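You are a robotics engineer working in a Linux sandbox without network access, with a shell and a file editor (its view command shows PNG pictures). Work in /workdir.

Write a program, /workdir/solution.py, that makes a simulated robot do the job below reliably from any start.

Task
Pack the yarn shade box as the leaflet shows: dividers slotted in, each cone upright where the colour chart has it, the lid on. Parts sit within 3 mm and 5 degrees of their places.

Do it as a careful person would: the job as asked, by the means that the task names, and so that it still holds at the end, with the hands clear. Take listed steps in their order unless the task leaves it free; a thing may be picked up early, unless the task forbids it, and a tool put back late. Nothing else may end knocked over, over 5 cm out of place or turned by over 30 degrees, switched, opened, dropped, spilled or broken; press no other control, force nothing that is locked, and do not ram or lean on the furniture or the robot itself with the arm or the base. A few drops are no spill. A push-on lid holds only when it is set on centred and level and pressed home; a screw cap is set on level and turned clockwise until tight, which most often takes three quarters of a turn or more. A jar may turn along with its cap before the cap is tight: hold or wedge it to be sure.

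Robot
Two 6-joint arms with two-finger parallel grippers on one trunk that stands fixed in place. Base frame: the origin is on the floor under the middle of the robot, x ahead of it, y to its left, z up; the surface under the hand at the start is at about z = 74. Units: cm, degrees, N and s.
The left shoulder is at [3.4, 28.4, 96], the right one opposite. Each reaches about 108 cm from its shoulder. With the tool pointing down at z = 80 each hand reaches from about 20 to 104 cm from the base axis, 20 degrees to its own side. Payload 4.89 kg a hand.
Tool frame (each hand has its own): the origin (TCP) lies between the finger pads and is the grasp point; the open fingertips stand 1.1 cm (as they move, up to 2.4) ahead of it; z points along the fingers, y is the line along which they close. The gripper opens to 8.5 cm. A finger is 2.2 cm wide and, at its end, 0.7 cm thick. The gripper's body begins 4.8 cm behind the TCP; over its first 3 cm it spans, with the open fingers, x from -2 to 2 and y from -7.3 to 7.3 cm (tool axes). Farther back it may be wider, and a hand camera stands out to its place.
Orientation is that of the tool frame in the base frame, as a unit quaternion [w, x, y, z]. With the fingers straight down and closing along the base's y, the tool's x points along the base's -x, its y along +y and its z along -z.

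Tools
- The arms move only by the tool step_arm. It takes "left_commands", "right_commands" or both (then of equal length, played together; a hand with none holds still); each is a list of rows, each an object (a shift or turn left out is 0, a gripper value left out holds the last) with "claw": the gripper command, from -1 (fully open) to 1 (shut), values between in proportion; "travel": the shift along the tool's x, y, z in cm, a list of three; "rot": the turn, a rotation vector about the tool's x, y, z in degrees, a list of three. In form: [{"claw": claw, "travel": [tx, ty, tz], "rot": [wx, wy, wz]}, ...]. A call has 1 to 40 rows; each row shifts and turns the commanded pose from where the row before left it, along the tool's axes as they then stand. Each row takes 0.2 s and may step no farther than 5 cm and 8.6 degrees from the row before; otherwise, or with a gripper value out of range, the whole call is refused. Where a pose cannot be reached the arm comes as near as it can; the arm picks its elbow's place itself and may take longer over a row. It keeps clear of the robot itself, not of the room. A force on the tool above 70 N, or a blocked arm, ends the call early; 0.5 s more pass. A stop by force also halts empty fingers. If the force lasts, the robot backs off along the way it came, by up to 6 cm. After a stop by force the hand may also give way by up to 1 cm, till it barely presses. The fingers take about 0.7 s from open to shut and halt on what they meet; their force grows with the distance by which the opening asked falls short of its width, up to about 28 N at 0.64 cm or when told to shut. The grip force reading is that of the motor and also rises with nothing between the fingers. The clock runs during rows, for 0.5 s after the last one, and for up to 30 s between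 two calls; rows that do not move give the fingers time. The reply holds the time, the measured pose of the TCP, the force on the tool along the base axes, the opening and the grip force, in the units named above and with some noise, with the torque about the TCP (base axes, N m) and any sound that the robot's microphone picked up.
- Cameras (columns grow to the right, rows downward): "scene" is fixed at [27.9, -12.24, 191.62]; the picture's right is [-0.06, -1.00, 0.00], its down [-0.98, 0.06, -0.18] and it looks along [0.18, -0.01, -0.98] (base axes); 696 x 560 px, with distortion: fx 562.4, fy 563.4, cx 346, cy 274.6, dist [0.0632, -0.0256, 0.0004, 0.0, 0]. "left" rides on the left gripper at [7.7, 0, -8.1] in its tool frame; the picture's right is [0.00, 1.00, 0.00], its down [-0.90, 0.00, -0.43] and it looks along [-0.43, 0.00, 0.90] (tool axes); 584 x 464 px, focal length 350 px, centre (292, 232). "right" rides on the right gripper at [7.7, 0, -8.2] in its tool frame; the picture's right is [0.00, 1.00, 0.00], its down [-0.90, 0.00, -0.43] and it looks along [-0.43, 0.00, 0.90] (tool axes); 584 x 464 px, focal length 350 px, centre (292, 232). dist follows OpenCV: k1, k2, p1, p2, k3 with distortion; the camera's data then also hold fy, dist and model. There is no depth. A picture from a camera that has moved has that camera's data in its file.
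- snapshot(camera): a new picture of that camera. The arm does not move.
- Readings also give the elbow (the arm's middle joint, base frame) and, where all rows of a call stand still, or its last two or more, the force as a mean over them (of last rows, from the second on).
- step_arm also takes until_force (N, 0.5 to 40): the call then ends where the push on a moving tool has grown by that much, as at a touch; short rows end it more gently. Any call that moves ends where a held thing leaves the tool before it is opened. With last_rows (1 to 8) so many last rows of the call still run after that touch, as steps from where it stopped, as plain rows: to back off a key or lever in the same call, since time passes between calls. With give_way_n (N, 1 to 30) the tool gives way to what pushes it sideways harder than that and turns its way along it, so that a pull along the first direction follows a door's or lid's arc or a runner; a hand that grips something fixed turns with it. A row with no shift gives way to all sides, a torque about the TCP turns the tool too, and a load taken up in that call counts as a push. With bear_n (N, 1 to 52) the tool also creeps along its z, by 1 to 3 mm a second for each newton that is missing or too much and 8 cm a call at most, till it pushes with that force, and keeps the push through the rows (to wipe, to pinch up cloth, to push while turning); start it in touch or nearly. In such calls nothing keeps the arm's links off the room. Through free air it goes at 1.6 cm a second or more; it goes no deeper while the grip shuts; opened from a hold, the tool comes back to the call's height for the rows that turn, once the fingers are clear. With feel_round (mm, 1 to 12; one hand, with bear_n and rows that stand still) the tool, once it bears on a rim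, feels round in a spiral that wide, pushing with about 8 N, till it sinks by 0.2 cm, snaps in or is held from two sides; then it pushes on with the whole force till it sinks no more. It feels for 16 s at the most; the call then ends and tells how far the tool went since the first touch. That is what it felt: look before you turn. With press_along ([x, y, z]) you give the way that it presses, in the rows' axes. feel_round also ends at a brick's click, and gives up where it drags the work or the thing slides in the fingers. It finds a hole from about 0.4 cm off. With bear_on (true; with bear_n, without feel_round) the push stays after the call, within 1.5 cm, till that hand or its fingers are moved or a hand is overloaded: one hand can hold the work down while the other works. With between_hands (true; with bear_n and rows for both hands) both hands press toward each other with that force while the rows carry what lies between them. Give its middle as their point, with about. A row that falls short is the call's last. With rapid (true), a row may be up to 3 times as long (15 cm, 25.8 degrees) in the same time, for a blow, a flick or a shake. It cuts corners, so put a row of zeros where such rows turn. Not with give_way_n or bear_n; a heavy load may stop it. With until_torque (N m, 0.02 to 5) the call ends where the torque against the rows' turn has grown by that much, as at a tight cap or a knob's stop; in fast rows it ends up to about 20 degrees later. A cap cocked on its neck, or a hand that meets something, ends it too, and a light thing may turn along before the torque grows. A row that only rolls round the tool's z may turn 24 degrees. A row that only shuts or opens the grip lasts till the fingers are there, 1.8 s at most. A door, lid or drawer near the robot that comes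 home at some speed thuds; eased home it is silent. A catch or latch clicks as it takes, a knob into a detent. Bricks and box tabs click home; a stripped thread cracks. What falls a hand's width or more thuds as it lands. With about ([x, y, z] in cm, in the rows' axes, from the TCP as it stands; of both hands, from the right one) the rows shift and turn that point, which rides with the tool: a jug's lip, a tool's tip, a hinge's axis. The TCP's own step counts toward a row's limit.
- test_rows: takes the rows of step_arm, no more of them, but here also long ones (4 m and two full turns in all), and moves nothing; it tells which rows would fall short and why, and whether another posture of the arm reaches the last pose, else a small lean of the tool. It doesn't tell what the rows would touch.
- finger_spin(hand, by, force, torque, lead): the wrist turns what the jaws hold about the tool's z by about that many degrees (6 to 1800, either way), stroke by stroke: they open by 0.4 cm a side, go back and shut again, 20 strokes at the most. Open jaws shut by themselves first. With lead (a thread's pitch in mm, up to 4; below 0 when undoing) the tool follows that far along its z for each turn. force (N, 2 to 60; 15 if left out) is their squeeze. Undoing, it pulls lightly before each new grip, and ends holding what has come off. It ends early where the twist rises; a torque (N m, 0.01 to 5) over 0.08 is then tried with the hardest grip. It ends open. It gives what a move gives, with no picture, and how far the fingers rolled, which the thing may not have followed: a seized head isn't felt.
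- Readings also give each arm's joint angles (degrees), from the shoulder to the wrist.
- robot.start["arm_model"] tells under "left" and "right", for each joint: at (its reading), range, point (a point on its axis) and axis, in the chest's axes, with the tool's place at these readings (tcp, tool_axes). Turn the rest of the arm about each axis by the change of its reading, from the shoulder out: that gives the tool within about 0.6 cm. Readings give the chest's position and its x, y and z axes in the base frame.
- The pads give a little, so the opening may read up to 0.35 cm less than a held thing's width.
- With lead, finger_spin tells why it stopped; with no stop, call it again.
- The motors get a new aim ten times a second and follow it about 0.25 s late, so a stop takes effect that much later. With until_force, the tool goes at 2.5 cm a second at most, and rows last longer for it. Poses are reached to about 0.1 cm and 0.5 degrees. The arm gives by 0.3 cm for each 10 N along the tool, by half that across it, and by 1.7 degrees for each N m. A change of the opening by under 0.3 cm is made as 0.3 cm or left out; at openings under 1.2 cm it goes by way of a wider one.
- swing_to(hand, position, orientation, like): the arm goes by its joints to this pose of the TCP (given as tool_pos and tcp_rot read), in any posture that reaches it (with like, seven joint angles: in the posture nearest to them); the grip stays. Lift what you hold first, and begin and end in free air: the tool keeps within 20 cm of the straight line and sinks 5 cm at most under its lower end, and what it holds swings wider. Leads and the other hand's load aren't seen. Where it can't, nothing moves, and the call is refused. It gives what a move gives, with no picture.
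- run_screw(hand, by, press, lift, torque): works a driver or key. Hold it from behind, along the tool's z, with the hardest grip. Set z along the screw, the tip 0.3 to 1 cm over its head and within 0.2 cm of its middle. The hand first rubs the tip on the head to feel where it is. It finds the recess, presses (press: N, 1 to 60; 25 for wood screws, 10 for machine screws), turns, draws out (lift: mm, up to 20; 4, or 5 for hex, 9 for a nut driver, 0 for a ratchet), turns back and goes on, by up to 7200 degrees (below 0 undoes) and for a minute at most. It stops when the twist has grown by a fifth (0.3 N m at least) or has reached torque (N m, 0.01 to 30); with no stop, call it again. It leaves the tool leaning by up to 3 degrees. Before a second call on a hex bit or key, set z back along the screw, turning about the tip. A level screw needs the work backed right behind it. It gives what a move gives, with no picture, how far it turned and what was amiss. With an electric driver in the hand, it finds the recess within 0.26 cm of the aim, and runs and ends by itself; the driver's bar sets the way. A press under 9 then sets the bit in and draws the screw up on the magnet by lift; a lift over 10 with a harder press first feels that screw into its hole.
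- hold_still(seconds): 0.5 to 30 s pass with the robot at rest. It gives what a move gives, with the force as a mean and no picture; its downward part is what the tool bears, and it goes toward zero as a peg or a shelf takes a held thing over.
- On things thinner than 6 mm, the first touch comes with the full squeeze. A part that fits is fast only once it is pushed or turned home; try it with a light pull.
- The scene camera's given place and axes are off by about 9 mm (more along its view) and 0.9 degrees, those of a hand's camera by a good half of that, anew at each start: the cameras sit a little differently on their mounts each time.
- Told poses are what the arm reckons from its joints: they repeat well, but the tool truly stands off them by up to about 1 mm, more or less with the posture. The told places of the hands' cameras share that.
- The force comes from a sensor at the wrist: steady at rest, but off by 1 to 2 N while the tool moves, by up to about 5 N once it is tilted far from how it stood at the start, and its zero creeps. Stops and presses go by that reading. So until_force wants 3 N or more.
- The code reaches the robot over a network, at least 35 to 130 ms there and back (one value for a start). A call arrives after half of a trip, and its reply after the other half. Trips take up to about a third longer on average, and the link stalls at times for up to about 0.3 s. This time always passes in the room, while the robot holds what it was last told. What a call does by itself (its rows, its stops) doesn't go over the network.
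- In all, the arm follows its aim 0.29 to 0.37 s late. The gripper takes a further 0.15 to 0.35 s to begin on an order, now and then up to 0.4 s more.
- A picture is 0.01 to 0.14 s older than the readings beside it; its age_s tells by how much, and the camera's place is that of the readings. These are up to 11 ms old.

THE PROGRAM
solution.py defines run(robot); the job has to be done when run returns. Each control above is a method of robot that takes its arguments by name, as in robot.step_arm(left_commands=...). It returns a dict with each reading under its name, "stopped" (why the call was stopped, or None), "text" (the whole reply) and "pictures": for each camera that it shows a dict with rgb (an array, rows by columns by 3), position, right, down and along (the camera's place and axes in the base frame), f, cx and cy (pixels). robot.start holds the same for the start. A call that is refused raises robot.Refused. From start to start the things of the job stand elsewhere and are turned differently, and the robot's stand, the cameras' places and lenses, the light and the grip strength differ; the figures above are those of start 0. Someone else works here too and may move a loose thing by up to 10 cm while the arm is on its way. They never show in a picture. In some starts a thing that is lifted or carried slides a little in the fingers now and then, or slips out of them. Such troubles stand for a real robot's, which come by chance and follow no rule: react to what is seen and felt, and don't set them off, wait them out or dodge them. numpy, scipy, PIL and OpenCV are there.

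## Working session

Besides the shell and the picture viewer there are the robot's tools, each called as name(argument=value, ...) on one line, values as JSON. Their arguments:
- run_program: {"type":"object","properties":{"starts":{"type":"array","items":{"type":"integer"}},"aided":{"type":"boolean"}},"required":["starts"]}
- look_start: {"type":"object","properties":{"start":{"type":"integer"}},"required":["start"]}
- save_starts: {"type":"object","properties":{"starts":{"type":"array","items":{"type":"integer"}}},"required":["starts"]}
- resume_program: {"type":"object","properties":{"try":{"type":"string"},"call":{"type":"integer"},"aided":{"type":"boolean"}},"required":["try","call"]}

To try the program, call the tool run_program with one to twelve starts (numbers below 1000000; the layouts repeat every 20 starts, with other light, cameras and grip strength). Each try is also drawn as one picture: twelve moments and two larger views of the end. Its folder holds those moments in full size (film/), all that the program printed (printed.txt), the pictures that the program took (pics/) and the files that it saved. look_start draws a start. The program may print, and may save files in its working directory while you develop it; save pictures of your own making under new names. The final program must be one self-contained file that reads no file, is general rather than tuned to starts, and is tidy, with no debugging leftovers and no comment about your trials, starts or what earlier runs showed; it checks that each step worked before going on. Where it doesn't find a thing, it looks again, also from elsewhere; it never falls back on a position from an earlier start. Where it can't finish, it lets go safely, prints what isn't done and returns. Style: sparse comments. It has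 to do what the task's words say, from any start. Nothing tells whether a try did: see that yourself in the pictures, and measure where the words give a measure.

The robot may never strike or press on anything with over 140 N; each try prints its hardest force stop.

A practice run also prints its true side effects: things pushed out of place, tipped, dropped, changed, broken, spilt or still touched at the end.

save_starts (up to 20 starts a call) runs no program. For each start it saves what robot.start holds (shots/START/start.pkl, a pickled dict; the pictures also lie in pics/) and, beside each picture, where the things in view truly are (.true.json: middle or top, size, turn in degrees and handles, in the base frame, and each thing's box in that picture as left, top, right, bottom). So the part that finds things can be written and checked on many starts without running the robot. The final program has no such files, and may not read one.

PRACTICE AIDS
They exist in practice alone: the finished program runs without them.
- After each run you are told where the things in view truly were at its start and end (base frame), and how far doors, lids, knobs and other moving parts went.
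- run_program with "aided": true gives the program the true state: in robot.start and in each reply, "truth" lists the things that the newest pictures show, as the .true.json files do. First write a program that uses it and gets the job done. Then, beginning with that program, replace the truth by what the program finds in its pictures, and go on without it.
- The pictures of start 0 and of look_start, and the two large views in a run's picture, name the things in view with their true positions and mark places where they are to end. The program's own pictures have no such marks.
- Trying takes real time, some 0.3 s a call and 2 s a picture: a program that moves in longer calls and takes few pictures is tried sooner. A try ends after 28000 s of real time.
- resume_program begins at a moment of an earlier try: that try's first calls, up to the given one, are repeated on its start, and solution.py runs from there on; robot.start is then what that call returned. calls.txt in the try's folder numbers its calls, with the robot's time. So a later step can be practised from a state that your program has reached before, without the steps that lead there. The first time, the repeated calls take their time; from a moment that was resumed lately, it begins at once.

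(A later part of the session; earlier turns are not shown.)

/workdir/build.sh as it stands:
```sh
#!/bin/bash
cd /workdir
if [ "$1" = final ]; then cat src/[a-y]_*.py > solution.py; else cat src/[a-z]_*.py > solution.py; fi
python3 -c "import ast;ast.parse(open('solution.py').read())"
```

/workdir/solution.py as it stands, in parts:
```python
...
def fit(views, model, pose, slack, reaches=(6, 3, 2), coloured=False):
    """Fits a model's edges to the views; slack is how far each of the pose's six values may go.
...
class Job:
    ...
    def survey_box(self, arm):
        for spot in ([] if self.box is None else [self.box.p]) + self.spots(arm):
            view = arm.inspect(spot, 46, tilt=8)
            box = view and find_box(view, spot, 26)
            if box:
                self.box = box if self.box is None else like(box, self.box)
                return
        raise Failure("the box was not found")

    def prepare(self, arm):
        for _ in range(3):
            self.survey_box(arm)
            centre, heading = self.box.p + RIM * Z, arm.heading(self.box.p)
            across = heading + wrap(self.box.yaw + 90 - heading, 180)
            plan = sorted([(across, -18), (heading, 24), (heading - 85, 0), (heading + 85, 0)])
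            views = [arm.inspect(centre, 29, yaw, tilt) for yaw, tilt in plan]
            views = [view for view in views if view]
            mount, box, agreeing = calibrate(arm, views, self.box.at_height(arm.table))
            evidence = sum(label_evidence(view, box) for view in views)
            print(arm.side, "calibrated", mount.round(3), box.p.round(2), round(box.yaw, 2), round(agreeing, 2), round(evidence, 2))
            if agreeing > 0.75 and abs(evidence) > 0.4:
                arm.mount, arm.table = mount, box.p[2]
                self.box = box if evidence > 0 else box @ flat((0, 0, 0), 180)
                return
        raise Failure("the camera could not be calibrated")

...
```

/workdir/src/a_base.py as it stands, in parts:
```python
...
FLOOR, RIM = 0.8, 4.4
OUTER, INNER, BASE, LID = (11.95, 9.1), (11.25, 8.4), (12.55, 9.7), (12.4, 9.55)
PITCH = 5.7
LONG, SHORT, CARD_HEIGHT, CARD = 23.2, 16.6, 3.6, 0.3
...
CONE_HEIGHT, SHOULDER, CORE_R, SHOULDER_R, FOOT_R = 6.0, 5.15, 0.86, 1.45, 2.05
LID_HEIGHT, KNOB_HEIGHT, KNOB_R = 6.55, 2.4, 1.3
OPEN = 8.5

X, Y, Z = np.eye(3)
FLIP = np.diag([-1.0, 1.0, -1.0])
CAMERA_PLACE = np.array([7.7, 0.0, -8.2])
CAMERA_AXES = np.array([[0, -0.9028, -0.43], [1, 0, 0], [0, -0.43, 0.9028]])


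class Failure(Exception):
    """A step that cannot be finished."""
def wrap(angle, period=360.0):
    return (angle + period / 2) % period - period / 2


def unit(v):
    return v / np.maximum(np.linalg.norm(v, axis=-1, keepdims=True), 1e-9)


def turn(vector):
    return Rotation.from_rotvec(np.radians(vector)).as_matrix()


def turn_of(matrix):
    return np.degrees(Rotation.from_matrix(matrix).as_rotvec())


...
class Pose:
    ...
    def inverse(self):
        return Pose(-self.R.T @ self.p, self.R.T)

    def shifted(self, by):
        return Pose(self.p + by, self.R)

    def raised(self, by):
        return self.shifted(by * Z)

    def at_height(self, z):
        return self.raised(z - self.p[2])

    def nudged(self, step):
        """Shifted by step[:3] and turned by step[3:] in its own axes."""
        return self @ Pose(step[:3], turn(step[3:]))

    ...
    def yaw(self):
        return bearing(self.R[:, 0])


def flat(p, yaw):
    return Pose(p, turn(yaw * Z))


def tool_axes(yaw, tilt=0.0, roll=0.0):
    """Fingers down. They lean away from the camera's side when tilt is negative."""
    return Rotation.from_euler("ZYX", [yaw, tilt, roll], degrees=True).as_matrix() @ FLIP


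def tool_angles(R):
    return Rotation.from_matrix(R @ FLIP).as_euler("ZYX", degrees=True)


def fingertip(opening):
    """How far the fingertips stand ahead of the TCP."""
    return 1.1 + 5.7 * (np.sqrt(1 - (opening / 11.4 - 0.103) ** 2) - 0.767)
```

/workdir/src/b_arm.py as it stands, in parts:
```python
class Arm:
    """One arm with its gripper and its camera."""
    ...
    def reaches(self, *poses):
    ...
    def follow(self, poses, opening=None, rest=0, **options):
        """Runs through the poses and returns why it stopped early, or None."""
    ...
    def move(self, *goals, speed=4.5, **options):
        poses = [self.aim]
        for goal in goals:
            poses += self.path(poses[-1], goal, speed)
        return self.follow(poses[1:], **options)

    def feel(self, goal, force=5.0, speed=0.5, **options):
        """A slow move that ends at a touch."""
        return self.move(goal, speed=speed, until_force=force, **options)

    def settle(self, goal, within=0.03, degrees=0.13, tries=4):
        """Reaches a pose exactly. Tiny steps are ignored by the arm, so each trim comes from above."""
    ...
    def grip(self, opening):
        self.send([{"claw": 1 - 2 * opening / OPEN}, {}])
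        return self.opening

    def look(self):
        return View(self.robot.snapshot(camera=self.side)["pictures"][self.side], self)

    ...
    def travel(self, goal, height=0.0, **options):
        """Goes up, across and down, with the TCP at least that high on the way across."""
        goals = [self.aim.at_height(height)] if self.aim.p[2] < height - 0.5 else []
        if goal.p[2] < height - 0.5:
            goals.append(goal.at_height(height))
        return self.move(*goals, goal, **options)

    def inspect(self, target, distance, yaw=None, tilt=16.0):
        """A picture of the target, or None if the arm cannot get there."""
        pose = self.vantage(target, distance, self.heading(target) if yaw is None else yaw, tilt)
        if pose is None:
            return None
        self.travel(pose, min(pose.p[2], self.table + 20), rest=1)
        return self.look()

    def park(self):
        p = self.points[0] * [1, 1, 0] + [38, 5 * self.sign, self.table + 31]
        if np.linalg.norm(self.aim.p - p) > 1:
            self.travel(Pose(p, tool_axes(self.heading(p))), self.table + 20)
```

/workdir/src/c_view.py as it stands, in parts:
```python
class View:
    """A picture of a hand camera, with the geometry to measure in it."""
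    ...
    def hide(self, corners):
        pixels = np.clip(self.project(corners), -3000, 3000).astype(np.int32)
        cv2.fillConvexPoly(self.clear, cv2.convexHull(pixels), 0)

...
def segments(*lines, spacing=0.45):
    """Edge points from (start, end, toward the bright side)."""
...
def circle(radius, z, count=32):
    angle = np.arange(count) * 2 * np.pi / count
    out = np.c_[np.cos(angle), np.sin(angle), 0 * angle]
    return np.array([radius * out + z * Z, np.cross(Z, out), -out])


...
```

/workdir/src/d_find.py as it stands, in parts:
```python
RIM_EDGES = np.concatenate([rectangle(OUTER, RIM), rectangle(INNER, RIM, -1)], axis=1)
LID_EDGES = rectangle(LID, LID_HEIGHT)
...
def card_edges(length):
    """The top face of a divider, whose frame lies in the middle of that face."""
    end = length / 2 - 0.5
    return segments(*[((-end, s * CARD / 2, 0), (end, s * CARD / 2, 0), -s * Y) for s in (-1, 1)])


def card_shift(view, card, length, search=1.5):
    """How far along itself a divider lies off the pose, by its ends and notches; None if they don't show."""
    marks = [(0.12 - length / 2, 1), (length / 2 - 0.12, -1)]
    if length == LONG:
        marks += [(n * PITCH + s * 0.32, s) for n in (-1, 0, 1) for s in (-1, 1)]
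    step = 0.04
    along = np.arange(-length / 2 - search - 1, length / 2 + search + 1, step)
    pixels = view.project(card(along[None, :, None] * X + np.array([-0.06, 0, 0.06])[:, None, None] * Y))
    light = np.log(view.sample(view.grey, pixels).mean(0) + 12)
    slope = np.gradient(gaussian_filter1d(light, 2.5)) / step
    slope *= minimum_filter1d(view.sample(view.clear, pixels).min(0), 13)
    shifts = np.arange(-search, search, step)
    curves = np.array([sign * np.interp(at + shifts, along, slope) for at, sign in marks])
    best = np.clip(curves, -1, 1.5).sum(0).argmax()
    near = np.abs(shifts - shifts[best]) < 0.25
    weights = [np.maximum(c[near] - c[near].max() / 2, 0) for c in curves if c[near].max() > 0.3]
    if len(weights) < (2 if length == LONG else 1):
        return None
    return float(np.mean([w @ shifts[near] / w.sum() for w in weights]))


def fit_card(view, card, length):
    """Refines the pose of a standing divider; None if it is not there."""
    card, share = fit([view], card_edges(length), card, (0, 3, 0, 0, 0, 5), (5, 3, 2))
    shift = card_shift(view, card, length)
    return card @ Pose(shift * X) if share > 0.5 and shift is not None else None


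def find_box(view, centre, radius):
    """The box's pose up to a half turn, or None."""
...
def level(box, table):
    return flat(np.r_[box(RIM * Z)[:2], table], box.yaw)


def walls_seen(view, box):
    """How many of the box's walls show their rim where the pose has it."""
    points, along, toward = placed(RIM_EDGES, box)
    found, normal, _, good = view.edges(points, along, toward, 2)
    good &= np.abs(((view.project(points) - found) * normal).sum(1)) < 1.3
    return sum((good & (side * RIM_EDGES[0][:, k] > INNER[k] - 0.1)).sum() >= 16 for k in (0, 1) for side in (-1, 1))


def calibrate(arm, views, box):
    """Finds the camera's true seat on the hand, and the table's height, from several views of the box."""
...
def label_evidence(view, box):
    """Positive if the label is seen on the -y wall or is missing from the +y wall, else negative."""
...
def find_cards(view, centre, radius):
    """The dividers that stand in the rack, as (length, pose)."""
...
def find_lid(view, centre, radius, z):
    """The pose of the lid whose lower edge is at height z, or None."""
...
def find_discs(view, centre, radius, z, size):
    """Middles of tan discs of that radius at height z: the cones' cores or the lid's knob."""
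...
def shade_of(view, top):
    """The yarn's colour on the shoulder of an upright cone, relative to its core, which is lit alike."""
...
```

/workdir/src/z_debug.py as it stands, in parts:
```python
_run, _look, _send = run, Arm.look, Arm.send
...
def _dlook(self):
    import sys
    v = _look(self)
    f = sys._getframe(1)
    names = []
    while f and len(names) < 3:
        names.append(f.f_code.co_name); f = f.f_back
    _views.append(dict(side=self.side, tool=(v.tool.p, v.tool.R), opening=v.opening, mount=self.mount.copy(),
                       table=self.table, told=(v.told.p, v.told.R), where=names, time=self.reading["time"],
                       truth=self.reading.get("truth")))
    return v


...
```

```bash
cd /workdir && cat > src/e_job.py <<'E'


def cell_place(number):
    """Where the top of the chart's shade of that index belongs, in the box's frame."""
    return np.array([(number % 4 - 1.5) * PITCH, (1 - number // 4) * PITCH, FLOOR + CONE_HEIGHT])


def like(pose, yaw):
    """Of the two half-turn twins of a pose, the one nearer to that yaw."""
    return pose if abs(wrap(pose.yaw - yaw)) < 90 else pose @ flat((0, 0, 0), 180)


def require(condition, otherwise):
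    if not condition:
        raise Failure(otherwise)


class Job:
    def __init__(self, robot):
        self.left, self.right = Arm(robot, "left"), Arm(robot, "right")
        self.box = None
        self.cards, self.cones, self.packed = [], [], []

    def spots(self, arm):
        return [np.array([x, y * arm.sign, arm.table + 4]) for x in (60, 48, 72) for y in (3, 32, -12)]

    def in_box(self, p, margin=0.0):
        return bool(np.all(np.abs(self.box.inverse()(p)[:2]) < np.array(BASE) + margin))

    def survey_box(self, arm):
        for spot in ([] if self.box is None else [self.box.p]) + self.spots(arm):
            view = arm.inspect(spot, 46, tilt=8)
            box = view and find_box(view, spot, 26)
            if box:
                self.box = box if self.box is None else like(box, self.box.yaw)
                return
        raise Failure("the box was not found")

    def track_box(self, view):
        """Refines the box's pose from a close picture; False if it is no longer there."""
        for number in self.packed:
            view.hide(cone_hull(self.box(cell_place(number))))
        box, share = fit([view], RIM_EDGES, self.box.at_height(view.arm.table), (3, 3, 0.1, 0, 0, 10), (8, 3, 2))
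        print("  box", (self.box.inverse() @ box).p, round(wrap(box.yaw - self.box.yaw), 2), round(share, 2), walls_seen(view, box))
        if share < 0.6 or walls_seen(view, box) < 3:
            return False
        self.box = level(box, view.arm.table)
        return True

    def prepare(self, arm):
        for _ in range(3):
            self.survey_box(arm)
            centre, heading = self.box.p + RIM * Z, arm.heading(self.box.p)
            across = heading + wrap(self.box.yaw + 90 - heading, 180)
            aside = 9 * turn(heading * Z) @ Y
            plan = [(across, -18, 0), (heading, 24, aside), (heading, 12, -aside), (heading - 85, 0, 0), (heading + 85, 0, 0)]
            views = [arm.inspect(centre + shift, 29, yaw, tilt) for yaw, tilt, shift in sorted(plan, key=lambda p: p[0])]
            views = [view for view in views if view]
            mount, box, agreeing = calibrate(arm, views, self.box.at_height(arm.table))
            evidence = sum(label_evidence(view, box) for view in views)
            print(arm.side, "calibrated", mount.round(3), box.p.round(2), round(box.yaw, 2), round(agreeing, 2), round(evidence, 2))
            if agreeing > 0.75 and abs(evidence) > 0.4:
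                arm.mount, arm.table = mount, box.p[2]
                self.box = box if evidence > 0 else box @ flat((0, 0, 0), 180)
                return
        raise Failure("the camera could not be calibrated")

    def locate_card(self, arm, length):
        """The nearest standing divider of that length, measured from its side."""
        for spot in [None] + [np.array([x, y, arm.table + 4]) for x, y in ((52, -33), (45, -25), (62, -40), (45, -45))]:
            if spot is not None:
                view = arm.inspect(spot, 36, yaw=0)
                self.cards = [c for c in find_cards(view, spot, 20) if not self.in_box(c[1].p, 1)] if view else []
                print("cards", [(n, c.p.round(2), round(c.yaw, 2)) for n, c in self.cards])
            for entry in sorted((c for c in self.cards if c[0] == length), key=lambda c: c[1].p[0])[:1]:
                self.cards.remove(entry)
                card = entry[1]
                heading = arm.heading(card.p)
                view = arm.inspect(card.p, 24, heading + wrap(card.yaw + 90 - heading, 180), tilt=8)
                card = view and fit_card(view, card, length)
                if card:
                    return like(card, heading)
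        raise Failure("no divider was found")

    def take_card(self, arm, length):
        card = self.locate_card(arm, length)
        grasp = Pose((fingertip(CARD) - 2.1) * Z, FLIP)
        arm.travel((card @ grasp).raised(4), arm.table + 15, opening=1.8, rest=1)
        near, share = fit([arm.look()], card_edges(length), card, (0, 3, 0, 0, 0, 5), (8, 3, 2))
        print("card", card.p, round(card.yaw, 2), "near", (card.inverse() @ near).p, round(near.yaw - card.yaw, 2), round(share, 2))
        require(share > 0.5, "the divider has moved")
        require(not arm.feel(near @ grasp, speed=1.0), "the fingers met something")
        arm.settle(near @ grasp, 0.06, 0.3, tries=2)
        require(0.1 < arm.grip(0) < 0.6, "the divider was missed")
        held = arm.pose.inverse() @ near
        arm.feel(arm.aim.raised(2), force=15)
        return held

    def insert_card(self, length, place):
        arm = self.right
        held = self.take_card(arm, length)
        place = self.box.inverse() @ like(self.box @ place, arm.heading(self.box.p))
        for _ in range(3):
            lookout = self.box @ place @ Pose((-4.5 if length == LONG else -1.5, 0, 6.4)) @ held.inverse()
            arm.travel(lookout, arm.table + 13, rest=2)
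            view = arm.look()
            require(arm.opening > 0.1, "the divider was dropped")
            card, share = fit([view], held_edge(view, view.tool @ held), view.tool @ held, (0, 1, 0, 0, 0, 5), (10, 4, 2))
            shift = card_shift(view, card, length)
            print("held", ((view.tool @ held).inverse() @ card).p, round(wrap(card.yaw - (view.tool @ held).yaw), 2), round(share, 2), shift)
            held = view.tool.inverse() @ card
            if shift is not None and abs(shift) > 0.12:
                held = held @ Pose(shift * X)
            view.hide(card([(x, y, z) for x in (-length / 2, 0) for y in (-0.3, 0.3) for z in (0, -CARD_HEIGHT)]))
            if self.track_box(view):
                break
            self.survey_box(arm)
        goal = self.box @ place @ held.inverse()
        entry = CARD_HEIGHT
        arm.move(goal.raised(entry + 2.5))
        arm.settle(goal.raised(entry + 0.35))
        zero = arm.wrench

        def report(tag):
            e = goal.inverse() @ arm.pose
            w = np.r_[goal.R.T @ (arm.wrench - zero)[:3], goal.R.T @ (arm.wrench - zero)[3:]]
            print("  ", tag, arm.reading["stopped"], e.p.round(2), turn_of(e.R).round(2), w[:3].round(1), w[3:].round(2), arm.reading["time"])
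            return abs(w[2]) > 1.0 or abs(w[4]) > 0.08
        report("hover")
        for depth in (0.22, 0.5):
            arm.follow([goal.raised(entry - depth)], rest=2)
            if report("probe"):
                for dy in (0.1, -0.1, 0.2, -0.2, 0.3, -0.3, 0):
                    arm.follow([goal.raised(entry - depth).nudged([0, dy, 0, 0, 0, 0])], rest=2)
                    if not report("wiggle"):
                        break
        stopped = arm.feel(goal.raised(-0.3), force=8, rest=2)
        report("down")
        arm.grip(1.8)
        arm.move(arm.aim.raised(6))
        arm.inspect(self.box.p + RIM * Z, 26, yaw=arm.heading(self.box.p) + wrap(goal.yaw + 90 - arm.heading(self.box.p), 180), tilt=8)

    def note_cones(self, view, centre, radius):
        """Updates the list of standing cones from a picture."""
        for top in find_discs(view, centre, radius, view.arm.table + CONE_HEIGHT, CORE_R):
            shade = shade_of(view, top)
            if shade is not None and not self.in_box(top):
                distance = np.linalg.norm(SHADES - shade, axis=1)
                print("  disc", top, NAMES[distance.argmin()], round(distance.min(), 2))
                if distance.min() < 0.3:
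                    self.cones[distance.argmin()] = top

    def locate_cone(self, arm, number):
        for spot in [np.array([x, y, arm.table + 4.0]) for x, y in ((48, 35), (75, 35), (75, 5), (48, 5), (60, 20), (60, -10), (60, 50), (85, 20))]:
            if number in self.cones:
                break
            view = arm.inspect(spot, 36, tilt=0)
            if view:
                self.note_cones(view, spot, 30)
        require(number in self.cones, "the cone was not found")
        return self.cones.pop(number)

    def cone_grasp(self, arm, top):
        for tilt in (0, -8, -16, -22, -28):
            R = tool_axes(arm.heading(top), tilt)
            grasp = Pose(top - 2.1 * Z - R @ Z * fingertip(3.1) - 1.1 * np.sin(np.radians(tilt)) * Z, R)
            if arm.reaches(grasp, grasp.raised(8.5)):
                return grasp
        raise Failure("the cone is out of reach")

    def pack_cone(self, number):
        arm = self.left
        top = self.locate_cone(arm, number)
        grasp = self.cone_grasp(arm, top)
        arm.travel(grasp.raised(8.5), arm.table + 14, opening=5.2, rest=1)
        view = arm.look()
        pose, share = fit([view], circle(CORE_R, 0), Pose(top), (1, 1, 0, 0, 0, 0), (7, 3, 2), coloured=True)
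        shade = shade_of(view, pose.p)
        print(NAMES[number], top, pose.p - top, round(share, 2), None if shade is None else np.linalg.norm(SHADES[number] - shade).round(2), tool_angles(grasp.R))
        require(share > 0.6 and shade is not None and np.linalg.norm(SHADES - shade, axis=1).argmin() == number, "the cone has moved")
        grasp = grasp.shifted(pose.p - top)
        arm.move(grasp.raised(3))
        require(not arm.feel(grasp, speed=1.0, rest=1), "the fingers met something")
        width = arm.grip(0)
        print("  width", width, arm.wrench)
        require(2.5 < width < 3.6, "the cone was missed")
        held = arm.pose.inverse() @ Pose(pose.p)
        tilt = tool_angles(grasp.R)[1]
        for _ in range(3):
            R = tool_axes(arm.heading(self.box.p), tilt)
            arm.travel(Pose(self.box.p + 15 * Z + 1.5 * unit(R[:, 0] * [-1, -1, 0]), R), arm.table + 14.7, rest=1)
            view = arm.look()
            require(arm.opening > 1.2, "the cone was dropped")
            seen, share = fit([view], circle(CORE_R, 0), view.tool @ held, (1, 1, 1, 0, 0, 0), (9, 4, 2), coloured=True)
            print("  in hand", R.T @ (seen.p - (view.tool @ held).p), round(share, 2), arm.opening)
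            view.hide(cone_hull(seen.p))
            if self.track_box(view):
                break
            self.survey_box(arm)
        goal = Pose(self.box(cell_place(number)) - R @ held.p, R)
        arm.move(goal.at_height(arm.aim.p[2]), goal.raised(4.4))
        zero = arm.wrench
        stopped = arm.feel(goal.raised(-0.3), force=4, speed=1.0)
        print("  down", stopped, arm.pose.p - goal.p, arm.wrench - zero)
        arm.grip(4.2)
        arm.move(goal.raised(8), rest=1)
        view = arm.look()
        top = self.box(cell_place(number))
        pose, share = fit([view], circle(CORE_R, 0), Pose(top), (1, 1, 0, 0, 0, 0), (7, 3, 2), coloured=True)
        print("  placed", pose.p - top, round(share, 2), arm.reading["time"])
        self.packed.append(number)

    def locate_lid(self, arm):
        for spot in [np.array([x, y, arm.table + 6.0]) for x, y in ((72, -35), (60, -40), (75, -20), (50, -30))]:
            view = arm.inspect(spot, 44, tilt=0)
            for knob in find_discs(view, spot, 26, arm.table + LID_HEIGHT + KNOB_HEIGHT, KNOB_R) if view else []:
                print("knob", knob)
                if not self.in_box(knob):
                    view = arm.inspect(knob, 28, tilt=-14)
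                    lid = view and find_lid(view, knob, 2, arm.table)
                    if lid:
                        return lid
        raise Failure("the lid was not found")

    def close_box(self):
        arm, watcher = self.right, self.left
        watcher.park()
        view = arm.inspect(self.box.p + RIM * Z, 29, tilt=-10)
        require(self.track_box(view), "the box has moved")
        lid = self.locate_lid(arm)
        lid = like(lid, arm.heading(lid.p) + 90)
        print("lid", lid.p, lid.yaw)
        knob = lid((LID_HEIGHT + KNOB_HEIGHT) * Z)
        grasp = Pose(knob + (fingertip(2.6) - 1.9) * Z, tool_axes(lid.yaw - 90))
        arm.travel(grasp.raised(6), arm.table + 18, opening=4.5, rest=1)
        view = arm.look()
        pose, share = fit([view], circle(KNOB_R, 0), Pose(knob), (1, 1, 0, 0, 0, 0), (7, 3, 2), coloured=True)
        print("knob", pose.p - knob, share)
        grasp, lid = grasp.shifted(pose.p - knob), lid.shifted(pose.p - knob)
        require(not arm.feel(grasp, speed=1.0, rest=1), "the fingers met something")
        print("width", arm.grip(0), arm.wrench)
        held = arm.pose.inverse() @ lid
        arm.look()
        arm.move(grasp.raised(9), speed=2.5, rest=2)
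        print("weight", arm.wrench)
        seat = like(self.box.raised(0.8), arm.heading(self.box.p) + 90)
        goal = seat @ held.inverse()
        clear = goal.raised(8.2).shifted(-7 * X)
        arm.move(Pose(clear.p, grasp.R), clear, goal.raised(8.2), speed=3, rest=2)
        view = arm.look()
        seen, share = fit([view], LID_EDGES, view.tool @ held, (1, 1, 1, 3, 3, 5), (10, 4, 2), coloured=True)
        e = (view.tool @ held).inverse() @ seen
        print("lid in hand", e.p, turn_of(e.R), share)
        watcher.inspect(self.box.p + 6 * Z, 42, yaw=-70, tilt=28)
        arm.move(goal.raised(5), speed=2)
        arm.settle(goal.raised(4.0))
        watcher.look()
        zero = arm.wrench
        stopped = arm.feel(goal.raised(-0.9), force=8)
        print("lid down", stopped, arm.pose.p - goal.p, arm.wrench - zero)
        watcher.look()
        arm.grip(4.5)
        arm.move(arm.aim.raised(8))
        arm.park()
        watcher.look()
        watcher.park()

    def attempt(self, arm, step, *details):
        for _ in range(3):
            try:
                return step(*details)
            except Failure as trouble:
                print("TROUBLE", trouble, arm.reading["time"])
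                arm.look()
                arm.grip(min(arm.opening + 1.5, OPEN))
                arm.move(arm.aim.at_height(arm.table + 25), rest=1)
                arm.look()

    def run(self):
        self.cones = {}
        self.right.park()
        self.prepare(self.left)
        self.left.park()
        self.prepare(self.right)
        top = FLOOR + CARD_HEIGHT
        for y in (0.5, -0.5):
            self.attempt(self.right, self.insert_card, LONG, flat((0, y * PITCH, top), 0))
        for x in (-1, 0, 1):
            self.attempt(self.right, self.insert_card, SHORT, flat((x * PITCH, 0, top), 90))
        self.right.park()
        for number in range(12):
            self.attempt(self.left, self.pack_cone, number)
        self.attempt(self.right, self.close_box)


def run(robot):
    Job(robot).run()
E
python3 - <<'E'
import re
p='/workdir/src/a_base.py'; s=open(p).read()
s=s.replace('''OPEN = 8.5
''','''OPEN = 8.5

# The chart's shades in order, as the logarithm of the yarn's RGB over that of the cone's core.
NAMES = "red orange yellow green teal blue purple pink brown grey black white".split()
SHADES = np.array([[-0.19, -1.09, -0.80], [0.06, -0.44, -0.94], [0.05, 0.03, -0.93], [-0.96, -0.22, -0.69],
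                   [-1.30, -0.20, 0.10], [-1.19, -0.76, 0.14], [-0.62, -0.92, 0.04], [0.08, -0.18, 0.25],
                   [-0.67, -0.85, -0.84], [-0.40, -0.25, 0.04], [-1.24, -1.10, -0.83], [0.10, 0.23, 0.47]])
''')
open(p,'w').write(s)
p='/workdir/src/d_find.py'; s=open(p).read()
s=s.replace('''def card_shift(''','''def held_edge(view, card):
    """The top edge of a held divider that faces away from the camera, before the fingers."""
    side = -np.sign(card.inverse()(view.camera.p)[1])
    return segments(((-1.4, side * CARD / 2, 0), (-7.6, side * CARD / 2, 0), -side * Y), spacing=0.15)


def card_shift(''')
s+='''

def cone_hull(top):
    return top + np.r_[circle(FOOT_R + 0.15, -CONE_HEIGHT, 12)[0], circle(SHOULDER_R, 0, 12)[0]]
'''
open(p,'w').write(s)
p='/workdir/src/b_arm.py'; s=open(p).read()
s=s.replace("[38, 5 * self.sign, self.table + 31]","[36, 12 * self.sign, self.table + 31]")
open(p,'w').write(s)
p='/workdir/src/z_debug.py'; s=open(p).read()
s=s.replace('''    v = _look(self)
''','''    snap = self.robot.snapshot(camera=self.side)
    v = View(snap["pictures"][self.side], self)
''').replace('truth=self.reading.get("truth")','truth=snap.get("truth")')
open(p,'w').write(s)
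E
./build.sh
```

```text
(no output)
```

run_program(starts=[0,1], aided=true)

```text
start 0: the program ran to its end; ended at 710 s after 423 calls; force stops 0; side effects: none; picture: runs/006_start0/film.png
truly, at the start (base frame, cm): shade box middle [59.3, -5.9, 76.2], turned -112.0 degrees; long divider middle [44.8, -34.7, 76.4], turned -91.0 degrees; long divider middle [47.8, -34.7, 76.4], turned -91.0 degrees; short divider middle [35.8, -34.5, 76.4], turned -91.0 degrees; short divider middle [38.8, -34.6, 76.4], turned -91.0 degrees; short divider middle [41.8, -34.6, 76.4], turned -91.0 degrees; sample cone middle [60.8, 27.5, 77.0], turned 13.0 degrees; sample cone middle [65.1, 20.5, 77.0], turned 109.0 degrees; sample cone middle [69.7, 29.9, 77.0], turned 127.0 degrees; sample cone middle [43.9, 35.5, 77.0], turned 120.0 degrees; sample cone middle [36.5, 17.3, 77.0], turned -157.0 degrees; sample cone middle [36.6, -3.8, 77.0], turned 83.0 degrees; sample cone middle [39.6, 3.9, 77.0], turned -167.0 degrees; sample cone middle [55.9, 17.9, 77.0], turned -26.0 degrees; sample cone middle [44.2, 17.7, 77.0], turned -75.0 degrees; sample cone middle [68.4, 40.5, 77.0], turned 131.0 degrees
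truly, at the end (base frame, cm): shade box middle [59.6, -5.9, 76.2], turned -112.0 degrees; sample cone middle [41.5, 24.9, 77.0], turned -145.0 degrees; sample cone middle [55.9, 17.9, 77.0], turned -26.0 degrees; sample cone middle [44.2, 17.7, 77.0], turned -75.0 degrees; box lid middle [59.6, -5.8, 79.3], turned -112.0 degrees; strip rack middle [42.4, -34.6, 74.8], turned -91.0 degrees; colour chart middle [86.1, 21.1, 86.4], turned -86.0 degrees; leaflet middle [87.6, -31.9, 87.3], turned -91.0 degrees
lid down stopped in row 8 (right hand): the force on the tool changed by as much as was asked; the commanded pose now lies on the row's line, as far along as the tool got [-0.03   0.041  0.89 ] [-0.8

start 1: the program ran to its end; ended at 619 s after 368 calls; force stops 0; side effects: none; picture: runs/006_start1/film.png
truly, at the start (base frame, cm): shade box middle [67.7, 5.3, 76.2], turned -87.0 degrees; long divider middle [59.9, -22.6, 76.4], turned -98.0 degrees; long divider middle [62.9, -23.0, 76.4], turned -98.0 degrees; short divider middle [51.0, -21.2, 76.4], turned -98.0 degrees; short divider middle [54.0, -21.7, 76.4], turned -98.0 degrees; short divider middle [57.0, -22.1, 76.4], turned -98.0 degrees; sample cone middle [81.2, 36.6, 77.0], turned -170.0 degrees; sample cone middle [59.7, 39.8, 77.0], turned -108.0 degrees; sample cone middle [83.2, 23.5, 77.0], turned -69.0 degrees; sample cone middle [52.4, 11.3, 77.0], turned -20.0 degrees; sample cone middle [70.9, 34.3, 77.0], turned -65.0 degrees; sample cone middle [56.2, 26.6, 77.0], turned -98.0 degrees; sample cone middle [89.0, 3.3, 77.0], turned 59.0 degrees; sample cone middle [69.2, 47.7, 77.0], turned 17.0 degrees; sample cone middle [67.8, 26.2, 77.0], turned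 127.0 degrees; sample cone middle [82.1, 46.3, 77.0], turned -124.0 degrees
truly, at the end (base frame, cm): shade box middle [67.7, 5.4, 76.2], turned -87.0 degrees; sample cone middle [56.2, 26.6, 77.0], turned -98.0 degrees; sample cone middle [67.8, 26.2, 77.0], turned 127.0 degrees; box lid middle [67.6, 5.3, 79.3], turned -87.0 degrees; strip rack middle [56.9, -22.1, 74.8], turned -99.0 degrees; leaflet middle [105.0, -12.4, 87.3], turned -89.0 degrees; colour chart middle [104.7, 27.4, 86.4], turned -88.0 degrees
lid down stopped in row 10 (right hand): the force on the tool changed by as much as was asked; the commanded pose now lies on the row's line, as far along as the tool got [-0.023 -0.016  0.   ] [ 0.5
```

```bash
cd /workdir; sed -i 's/stopped in row \([0-9]*\) (\(left\|right\) hand): the force on the tool changed by as much as was asked; the commanded pose now lies on the row.s line, as far along as the tool got/TOUCH/g' runs/006_start*/log.txt; cut -c1-200 runs/006_start0/log.txt | grep -v '!!.*TOUCH' | head -230
```

```text
left calibrated [ 0.309  0.106  0.247 -0.124  0.427  0.249] [59.26 -5.92 73.84] 67.8 0.98 -1.0
right calibrated [ 0.382 -0.248  0.452 -0.323 -0.047 -0.352] [59.29 -5.9  73.96] -112.09 0.99 1.0
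cards [(23.2, array([ 47.82, -34.7 ,  78.16]), 89.05), (23.2, array([ 44.82, -34.65,  78.16]), 89.04), (16.6, array([ 41.81, -34.59,  78.16]), 89.03), (16.6, array([ 38.8 , -34.53,  78.16]), 89.03)]
card [ 44.776 -34.651  78.164] -90.96 near [0.    0.084 0.   ] -0.02 0.98
held [-0.    -0.031 -0.   ] 0.16 0.91 -0.11573978069010951
  box [ 0.028 -0.039 -0.003] 0.01 0.97 3
   hover None [ 0.01  0.   -4.02] [-0.06 -0.32  0.02] [0. 0. 0.] [0. 0. 0.] 83.3
   probe None [-0.    0.01 -3.39] [-0.13  0.19  0.18] [-0.2  0.2 -0.7] [ 0.02  0.11 -0.  ] 84.6
   wiggle None [ 0.05  0.09 -3.4 ] [-0.13  0.19  0.28] [-0.3 -0.2 -0.3] [0.07 0.11 0.05] 85.9
   wiggle None [-0.03 -0.1  -3.4 ] [-0.25 -0.03  0.02] [-0.1  0.8 -0.4] [ 0.02  0.   -0.04] 87.2
   probe None [-0.   -0.01 -3.11] [-0.06  0.1   0.02] [-0.1 -0.2 -0.6] [ 0.05  0.07 -0.03] 88.5
   down None [-0.05 -0.04 -0.02] [-0.13 -0.22  0.18] [ 0.6  1.5 -7.3] [ 0.06  0.01 -0.01] 90.9
card [ 47.797 -34.702  78.164] -90.94 near [0.    0.056 0.   ] -0.05 0.98
held [-0.     0.098 -0.   ] -0.24 0.94 -0.12452859794357765
  box [0.003 0.11  0.002] -0.04 0.94 3
   hover None [ 0.04  0.02 -3.92] [-0.33 -0.31  0.24] [0. 0. 0.] [0. 0. 0.] 130.2
   probe None [-0.01  0.   -3.47] [ 0.47 -0.05 -0.17] [ 1.  -0.9 -1.1] [-0.01 -0.11  0.05] 131.5
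   wiggle None [-0.01  0.01 -3.47] [ 0.47 -0.05 -0.17] [ 1.5 -1.  -1.2] [-0.01 -0.19  0.07] 132.8
   wiggle None [-0.03 -0.05 -3.45] [ 0.28 -0.18 -0.17] [ 1.5  1.9 -2.9] [-0.05 -0.16 -0.  ] 134.1
   wiggle None [-0.05  0.16 -3.44] [ 0.4   0.05 -0.17] [ 0.3 -1.5 -0.2] [0.01 0.01 0.01] 135.4
   probe None [-0.    0.04 -3.11] [ 0.24  0.08 -0.17] [-0.2  0.8  0. ] [-0.07 -0.05  0.01] 136.7
   down TOUCH [-0.05 -0.06 -0.01] [ 0.47 -0.05 -0.27] [ 0.4 -0.1 -1.7] [ 0.01  0.03 -0.01] 139.1
cards [(16.6, array([ 42.23, -34.62,  78.16]), 88.76), (16.6, array([ 39.24, -34.54,  78.16]), 88.79)]
card [ 39.267 -34.52   78.164] -91.18 near [-0.     0.042  0.   ] -0.03 0.99
held [ 0.     0.051 -0.   ] 0.11 1.0 -0.08115266658703851
  box [-0.162  0.056  0.036] 0.13 0.99 2
held [-0. -0. -0.] -0.01 1.0 -0.08053096719043164
  box [-0.012 -0.002  0.019] 0.01 0.99 2
held [-0. -0.  0.] -0.01 1.0 -0.07996380768826275
  box [-0.016  0.004  0.005] 0.01 0.99 2
   hover None [-0.03  0.05 -4.  ] [ 0.38  0.17 -0.43] [0. 0. 0.] [0. 0. 0.] 203.3
   probe None [ 0.08 -0.01 -3.4 ] [-0.27 -0.17  0.15] [-0.3 -0.5  0.1] [-0.09  0.06 -0.01] 204.6
   probe None [ 0.07 -0.02 -3.08] [-0.27 -0.17  0.15] [-0.1 -0.7 -0.6] [-0.1   0.02 -0.01] 205.9
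   down TOUCH [ 0.05 -0.    0.02] [-0.25 -0.06  0.15] [ 0.7 -0.9 -1.3] [-0.08 -0.13  0.01] 208.3
card [ 42.377 -34.592  78.164] -91.02 near [0.    0.051 0.   ] -0.09 1.0
held [-0.     0.006 -0.   ] 0.01 1.0 -0.12696633911776345
  box [0.009 0.014 0.027] 0.03 1.0 3
   hover None [ 0.    0.01 -3.95] [-0.04 -0.22  0.02] [0. 0. 0.] [0. 0. 0.] 243.6
   probe None [-0.01 -0.09 -3.36] [-0.27  0.4   0.02] [ 0.1 -0.2  0.3] [ 0.   -0.02  0.01] 244.8
   probe None [ 0.03 -0.05 -3.09] [-0.27  0.4   0.02] [ 0.1 -0.1 -0.5] [ 0.01 -0.01  0.01] 246.1
   down TOUCH [ 0.02 -0.05  0.02] [-0.27  0.4   0.15] [ 0.2 -0.1 -1.1] [ 0.02 -0.02 -0.  ] 248.5
cards []
cards [(16.6, array([ 36.36, -34.4 ,  78.16]), 88.92)]
card [ 36.376 -34.471  78.164] -91.1 near [0.    0.058 0.   ] -0.01 0.93
held [-0.     0.062  0.   ] 0.03 1.0 -0.12721813309769067
  box [-0.007  0.011 -0.022] -0.02 0.99 3
   hover None [-0.   -0.03 -3.92] [ 0.07  0.08 -0.14] [0. 0. 0.] [0. 0. 0.] 292.4
   probe None [-0.02 -0.03 -3.41] [ 0.07  0.08 -0.14] [ 0.7 -0.2 -0.5] [-0.02 -0.11 -0.01] 293.6
   wiggle None [-0.08  0.12 -3.41] [ 0.07  0.08 -0.14] [ 0.  -0.2 -1.2] [-0.06  0.02  0.  ] 294.9
   wiggle None [-0.04 -0.11 -3.4 ] [ 0.07  0.08 -0.14] [ 0.5 -0.4  0.3] [-0.06 -0.09 -0.01] 296.2
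   wiggle None [-0.07  0.23 -3.4 ] [ 0.07  0.08 -0.14] [-0.1 -0.1 -0.2] [0. 0. 0.] 297.5
   probe None [-0.01 -0.01 -3.09] [ 0.07  0.08 -0.14] [ 0.8  0.  -1.1] [-0.   -0.03  0.01] 298.8
   wiggle None [-0.06  0.11 -3.08] [ 0.07  0.08 -0.14] [ 1.2 -0.2 -0.6] [ 0.01 -0.07  0.01] 300.1
   down TOUCH [-0.07  0.04  0.  ] [ 0.07  0.08 -0.14] [ 0.5  0.5 -0.9] [ 0.07 -0.09 -0.01] 302.6
  disc [65.83  13.282 79.837] white 0.04
  disc [44.176 17.612 79.837] brown 0.08
  disc [55.901 17.755 79.837] pink 0.03
  disc [52.221 26.699 79.837] black 0.04
  disc [60.786 27.437 79.837] red 0.05
  disc [69.768 29.858 79.837] yellow 0.1
  disc [43.943 35.46  79.837] green 0.07
  disc [68.502 40.433 79.837] grey 0.06
  disc [55.963 54.872 79.837] brown 0.21
red [60.786 27.437 79.837] [-0.058  0.06   0.   ] 0.91 0.27 [-1.639  0.     0.   ]
  width 3.17 [ 0.   -0.1   1.    0.02  0.02  0.02]
  in hand [-0.036 -0.041 -0.004] 0.81 3.17
  box [ 0.011  0.035 -0.099] 0.16 0.99 4
  down TOUCH [ 0.117  0.027 -0.04 ] [-0.1   0.1   1.2   0.01 -0.03  0.01]
  placed [ 0.142 -0.033  0.   ] 0.59 339.6
  disc [65.817 13.326 79.837] white 0.02
  disc [44.17  17.65  79.837] brown 0.07
  disc [55.888 17.794 79.837] pink 0.04
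  disc [65.077 20.447 79.837] orange 0.06
  disc [52.21  26.731 79.837] black 0.04
  disc [43.953 35.509 79.837] green 0.05
  disc [68.487 40.454 79.837] grey 0.04
orange [65.077 20.447 79.837] [-0.035  0.025  0.   ] 1.0 0.21 [-8.124  0.     0.   ]
  width 3.12 [ 0.2   0.5   1.1  -0.06  0.03  0.02]
  in hand [-0.046 -0.004  0.029] 0.81 3.12
  box [ 0.002  0.035 -0.01 ] -0.01 0.99 4
  down TOUCH [-0.012  0.034 -0.01 ] [-0.2  -0.5   0.1   0.05 -0.05  0.  ]
  placed [-0.028  0.004  0.   ] 0.53 365.2
yellow [69.768 29.858 79.837] [-0.101  0.055  0.   ] 0.94 0.13 [0.763 0.    0.   ]
  width 3.12 [ 0.1   0.    0.7  -0.02  0.03  0.01]
  in hand [-0.058 -0.057 -0.015] 0.81 3.12
  box [ 0.008 -0.009 -0.011] 0.02 0.98 4
  down TOUCH [-0.044 -0.091 -0.06 ] [-0.1  -0.4   0.9   0.04 -0.05  0.  ]
  placed [-0.061 -0.157  0.   ] 0.62 387.0
green [43.953 35.509 79.837] [-0.012 -0.011  0.   ] 0.69 0.32 [10.018  0.     0.   ]
  width 3.17 [ 0.4  -0.1   0.4   0.01  0.09  0.01]
  in hand [-0.041 -0.025 -0.015] 0.84 3.17
  box [-0.004 -0.003  0.018] -0.01 0.99 4
  down None [-0.04   0.065 -0.031] [-0.7   0.5   3.1   0.03  0.03 -0.01]
  placed [-0.03   0.054  0.   ] 0.81 409.3
  disc [65.797 13.309 79.837] white 0.02
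  disc [44.149 17.641 79.837] brown 0.06
  disc [55.873 17.786 79.837] pink 0.03
  disc [52.187 26.72  79.837] black 0.02
  disc [68.495 40.456 79.837] grey 0.03
  disc [55.942 55.01  79.837] brown 0.15
  disc [65.764 13.363 79.837] white 0.06
  disc [68.39  40.473 79.837] grey 0.07
  disc [78.977 52.338 79.837] white 0.36
  disc [36.553 -3.842 79.837] blue 0.12
  disc [39.53   3.905 79.837] purple 0.17
  disc [65.849 13.349 79.837] white 0.03
  disc [44.212 17.681 79.837] brown 0.07
  disc [55.915 17.857 79.837] pink 0.02
  disc [52.242 26.749 79.837] black 0.01
  disc [65.86  13.293 79.837] white 0.04
  disc [55.793 17.794 79.837] pink 0.02
  disc [68.476 40.497 79.837] grey 0.04
  disc [65.807 13.402 79.837] white 0.06
  disc [68.436 40.449 79.837] grey 0.06
  disc [69.597 59.132 79.837] pink 0.31
TROUBLE the cone was not found 437.6
  disc [65.839 13.282 79.837] white 0.01
  disc [44.18  17.612 79.837] brown 0.04
  disc [55.896 17.747 79.837] pink 0.01
  disc [52.225 26.694 79.837] black 0.04
  disc [68.507 40.423 79.837] grey 0.07
  disc [55.881 54.991 79.837] brown 0.19
  disc [65.756 13.389 79.837] white 0.04
  disc [68.414 40.483 79.837] grey 0.02
  disc [78.996 52.338 79.837] white 0.36
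  disc [36.548 -3.834 79.837] blue 0.09
  disc [39.534  3.914 79.837] purple 0.17
  disc [65.832 13.363 79.837] white 0.04
  disc [44.21  17.685 79.837] brown 0.06
  disc [55.921 17.863 79.837] pink 0.02
  disc [52.24  26.756 79.837] black 0.03
  disc [65.88  13.313 79.837] white 0.03
  disc [55.811 17.82  79.837] pink 0.02
  disc [68.472 40.5   79.837] grey 0.03
  disc [65.818 13.406 79.837] white 0.05
  disc [68.421 40.445 79.837] grey 0.06
TROUBLE the cone was not found 468.1
  disc [65.799 13.272 79.837] white 0.01
  disc [36.472 17.244 79.837] teal 0.16
  disc [44.163 17.628 79.837] brown 0.04
  disc [55.872 17.762 79.837] pink 0.02
  disc [52.203 26.699 79.837] black 0.03
  disc [68.506 40.434 79.837] grey 0.08
teal [36.472 17.244 79.837] [0.031 0.008 0.   ] 0.72 0.34 [-19.78   0.     0.  ]
  width 0.0 [ 0.1   0.1   0.9  -0.01  0.03  0.02]
TROUBLE the cone was missed 483.8
blue [36.548 -3.834 79.837] [0.05  0.001 0.   ] 0.91 0.09 [-42.687   0.      0.   ]
  width 3.07 [ 0.1   0.6   0.9  -0.09  0.03  0.02]
  in hand [-0.047 -0.196 -0.014] 0.81 3.07
  box [ 0.025  0.001 -0.001] -0.04 0.99 4
  down None [-0.115  0.017 -0.01 ] [-0.4   0.8   3.   -0.02  0.04  0.  ]
  placed [-0.145 -0.083  0.   ] 0.78 506.9
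purple [39.534  3.914 79.837] [ 0.031 -0.006  0.   ] 0.94 0.03 [-33.816   0.      0.   ]
  width 3.17 [ 0.4   0.    0.7  -0.01  0.06  0.02]
  in hand [-0.026 -0.175 -0.013] 0.78 3.17
  box [-0.008 -0.014  0.007] 0.04 1.0 4
  down TOUCH [-0.105  0.036 -0.07 ] [-0.2   0.4   0.5  -0.07 -0.02  0.  ]
  placed [-0.19  -0.137  0.   ] 0.62 526.5
pink [55.872 17.762 79.837] [0.133 0.053 0.   ] 0.44 0.38 [-12.376   0.      0.   ]
TROUBLE the cone has moved 529.3
  disc [65.809 13.317 79.837] white 0.02
  disc [44.153 17.64  79.837] brown 0.03
  disc [55.869 17.766 79.837] pink 0.05
  disc [41.432 24.806 79.837] teal 0.13
  disc [52.188 26.711 79.837] black 0.03
  disc [68.478 40.429 79.837] grey 0.08
pink [55.869 17.766 79.837] [0.15  0.048 0.   ] 0.44 0.35 [-12.373   0.      0.   ]
TROUBLE the cone has moved 538.6
  disc [65.879 13.365 79.837] white 0.01
  disc [44.199 17.623 79.837] brown 0.04
  disc [55.93  17.812 79.837] pink 0.04
  disc [41.454 24.785 79.837] teal 0.12
  disc [52.205 26.729 79.837] black 0.02
  disc [68.45  40.518 79.837] grey 0.06
  disc [55.907 54.94  79.837] brown 0.15
pink [55.93  17.812 79.837] [-0.094  0.003  0.   ] 0.69 0.48 [-12.311   0.      0.   ]
TROUBLE the cone has moved 548.0
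brown [55.907 54.94  79.837] [ 0.219 -0.121  0.   ] 0.25 2.81 [29.142  0.     0.   ]
TROUBLE the cone has moved 555.1
  disc [65.733 13.249 79.837] white 0.02
  disc [44.103 17.643 79.837] brown 0.04
  disc [55.823 17.766 79.837] pink 0.05
  disc [41.394 24.814 79.837] teal 0.12
  disc [52.155 26.694 79.837] black 0.02
  disc [68.488 40.393 79.837] grey 0.07
brown [44.103 17.643 79.837] [-0.283  0.094  0.   ] 0.44 0.1 [-15.902   0.      0.   ]
TROUBLE the cone has moved 564.9
  disc [65.816 13.305 79.837] white 0.01
  disc [44.17  17.631 79.837] brown 0.06
  disc [55.891 17.775 79.837] pink 0.04
  disc [41.447 24.805 79.837] teal 0.15
  disc [52.211 26.709 79.837] black 0.04
  disc [68.507 40.433 79.837] grey 0.06
brown [44.17  17.631 79.837] [ 0.181 -0.029  0.   ] 0.41 0.08 [-15.893   0.      0.   ]
TROUBLE the cone has moved 574.3
grey [68.507 40.433 79.837] [-0.08   0.025  0.   ] 1.0 0.08 [10.559  0.     0.   ]
  width 3.12 [ 0.    0.6   0.7  -0.07  0.02  0.02]
  in hand [-0.024 -0.038  0.007] 0.81 3.12
  box [-0.016  0.016  0.018] -0.02 0.98 4
  down TOUCH [-0.005 -0.056 -0.02 ] [ 0.2   0.4   0.6  -0.03  0.03  0.  ]
  placed [-0.019 -0.117  0.   ] 0.56 599.3
black [52.211 26.709 79.837] [ 0.168 -0.001  0.   ] 0.41 0.35 [-2.833  0.     0.   ]
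TROUBLE the cone has moved 602.3
  disc [65.804 13.317 79.837] white 0.01
  disc [44.159 17.645 79.837] brown 0.05
  disc [55.87  17.781 79.837] pink 0.02
  disc [41.44  24.816 79.837] teal 0.14
  disc [52.19  26.727 79.837] black 0.03
  disc [56.134 55.115 79.837] brown 0.2
  disc [55.725 58.254 79.837] grey 0.47
black [52.19  26.727 79.837] [ 0.196 -0.025  0.   ] 0.41 0.34 [-2.812  0.     0.   ]
TROUBLE the cone has moved 611.1
  disc [65.78  13.296 79.837] white 0.04
  disc [44.152 17.638 79.837] brown 0.07
  disc [55.861 17.781 79.837] pink 0.02
  disc [41.437 24.807 79.837] teal 0.16
  disc [52.189 26.707 79.837] black 0.05
  disc [56.117 55.055 79.837] brown 0.21
black [52.189 26.707 79.837] [0.018 0.028 0.   ] 0.69 0.41 [-2.836  0.     0.   ]
  width 3.17 [ 0.4   0.4   0.5  -0.06  0.06  0.02]
  in hand [-0.029 -0.057  0.013] 0.88 3.17
  box [ 0.029 -0.011  0.026] 0.04 0.99 4
  down TOUCH [-0.058 -0.005 -0.02 ] [ 0.3   0.3   1.1  -0.01  0.05  0.  ]
  placed [-0.062 -0.055  0.   ] 0.78 637.6
white [65.78  13.296 79.837] [-0.002  0.059  0.   ] 0.88 0.59 [-14.356   0.      0.   ]
  width 3.12 [ 0.3   0.3   0.6  -0.03  0.07  0.01]
  in hand [-0.057 -0.023  0.042] 0.78 3.12
  box [-0.021 -0.001  0.012] -0.03 0.99 4
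  down TOUCH [-0.     0.002 -0.01 ] [ 0.    0.5   0.6  -0.05  0.02  0.01]
  placed [-0.288  0.184  0.   ] 0.5 657.7
```

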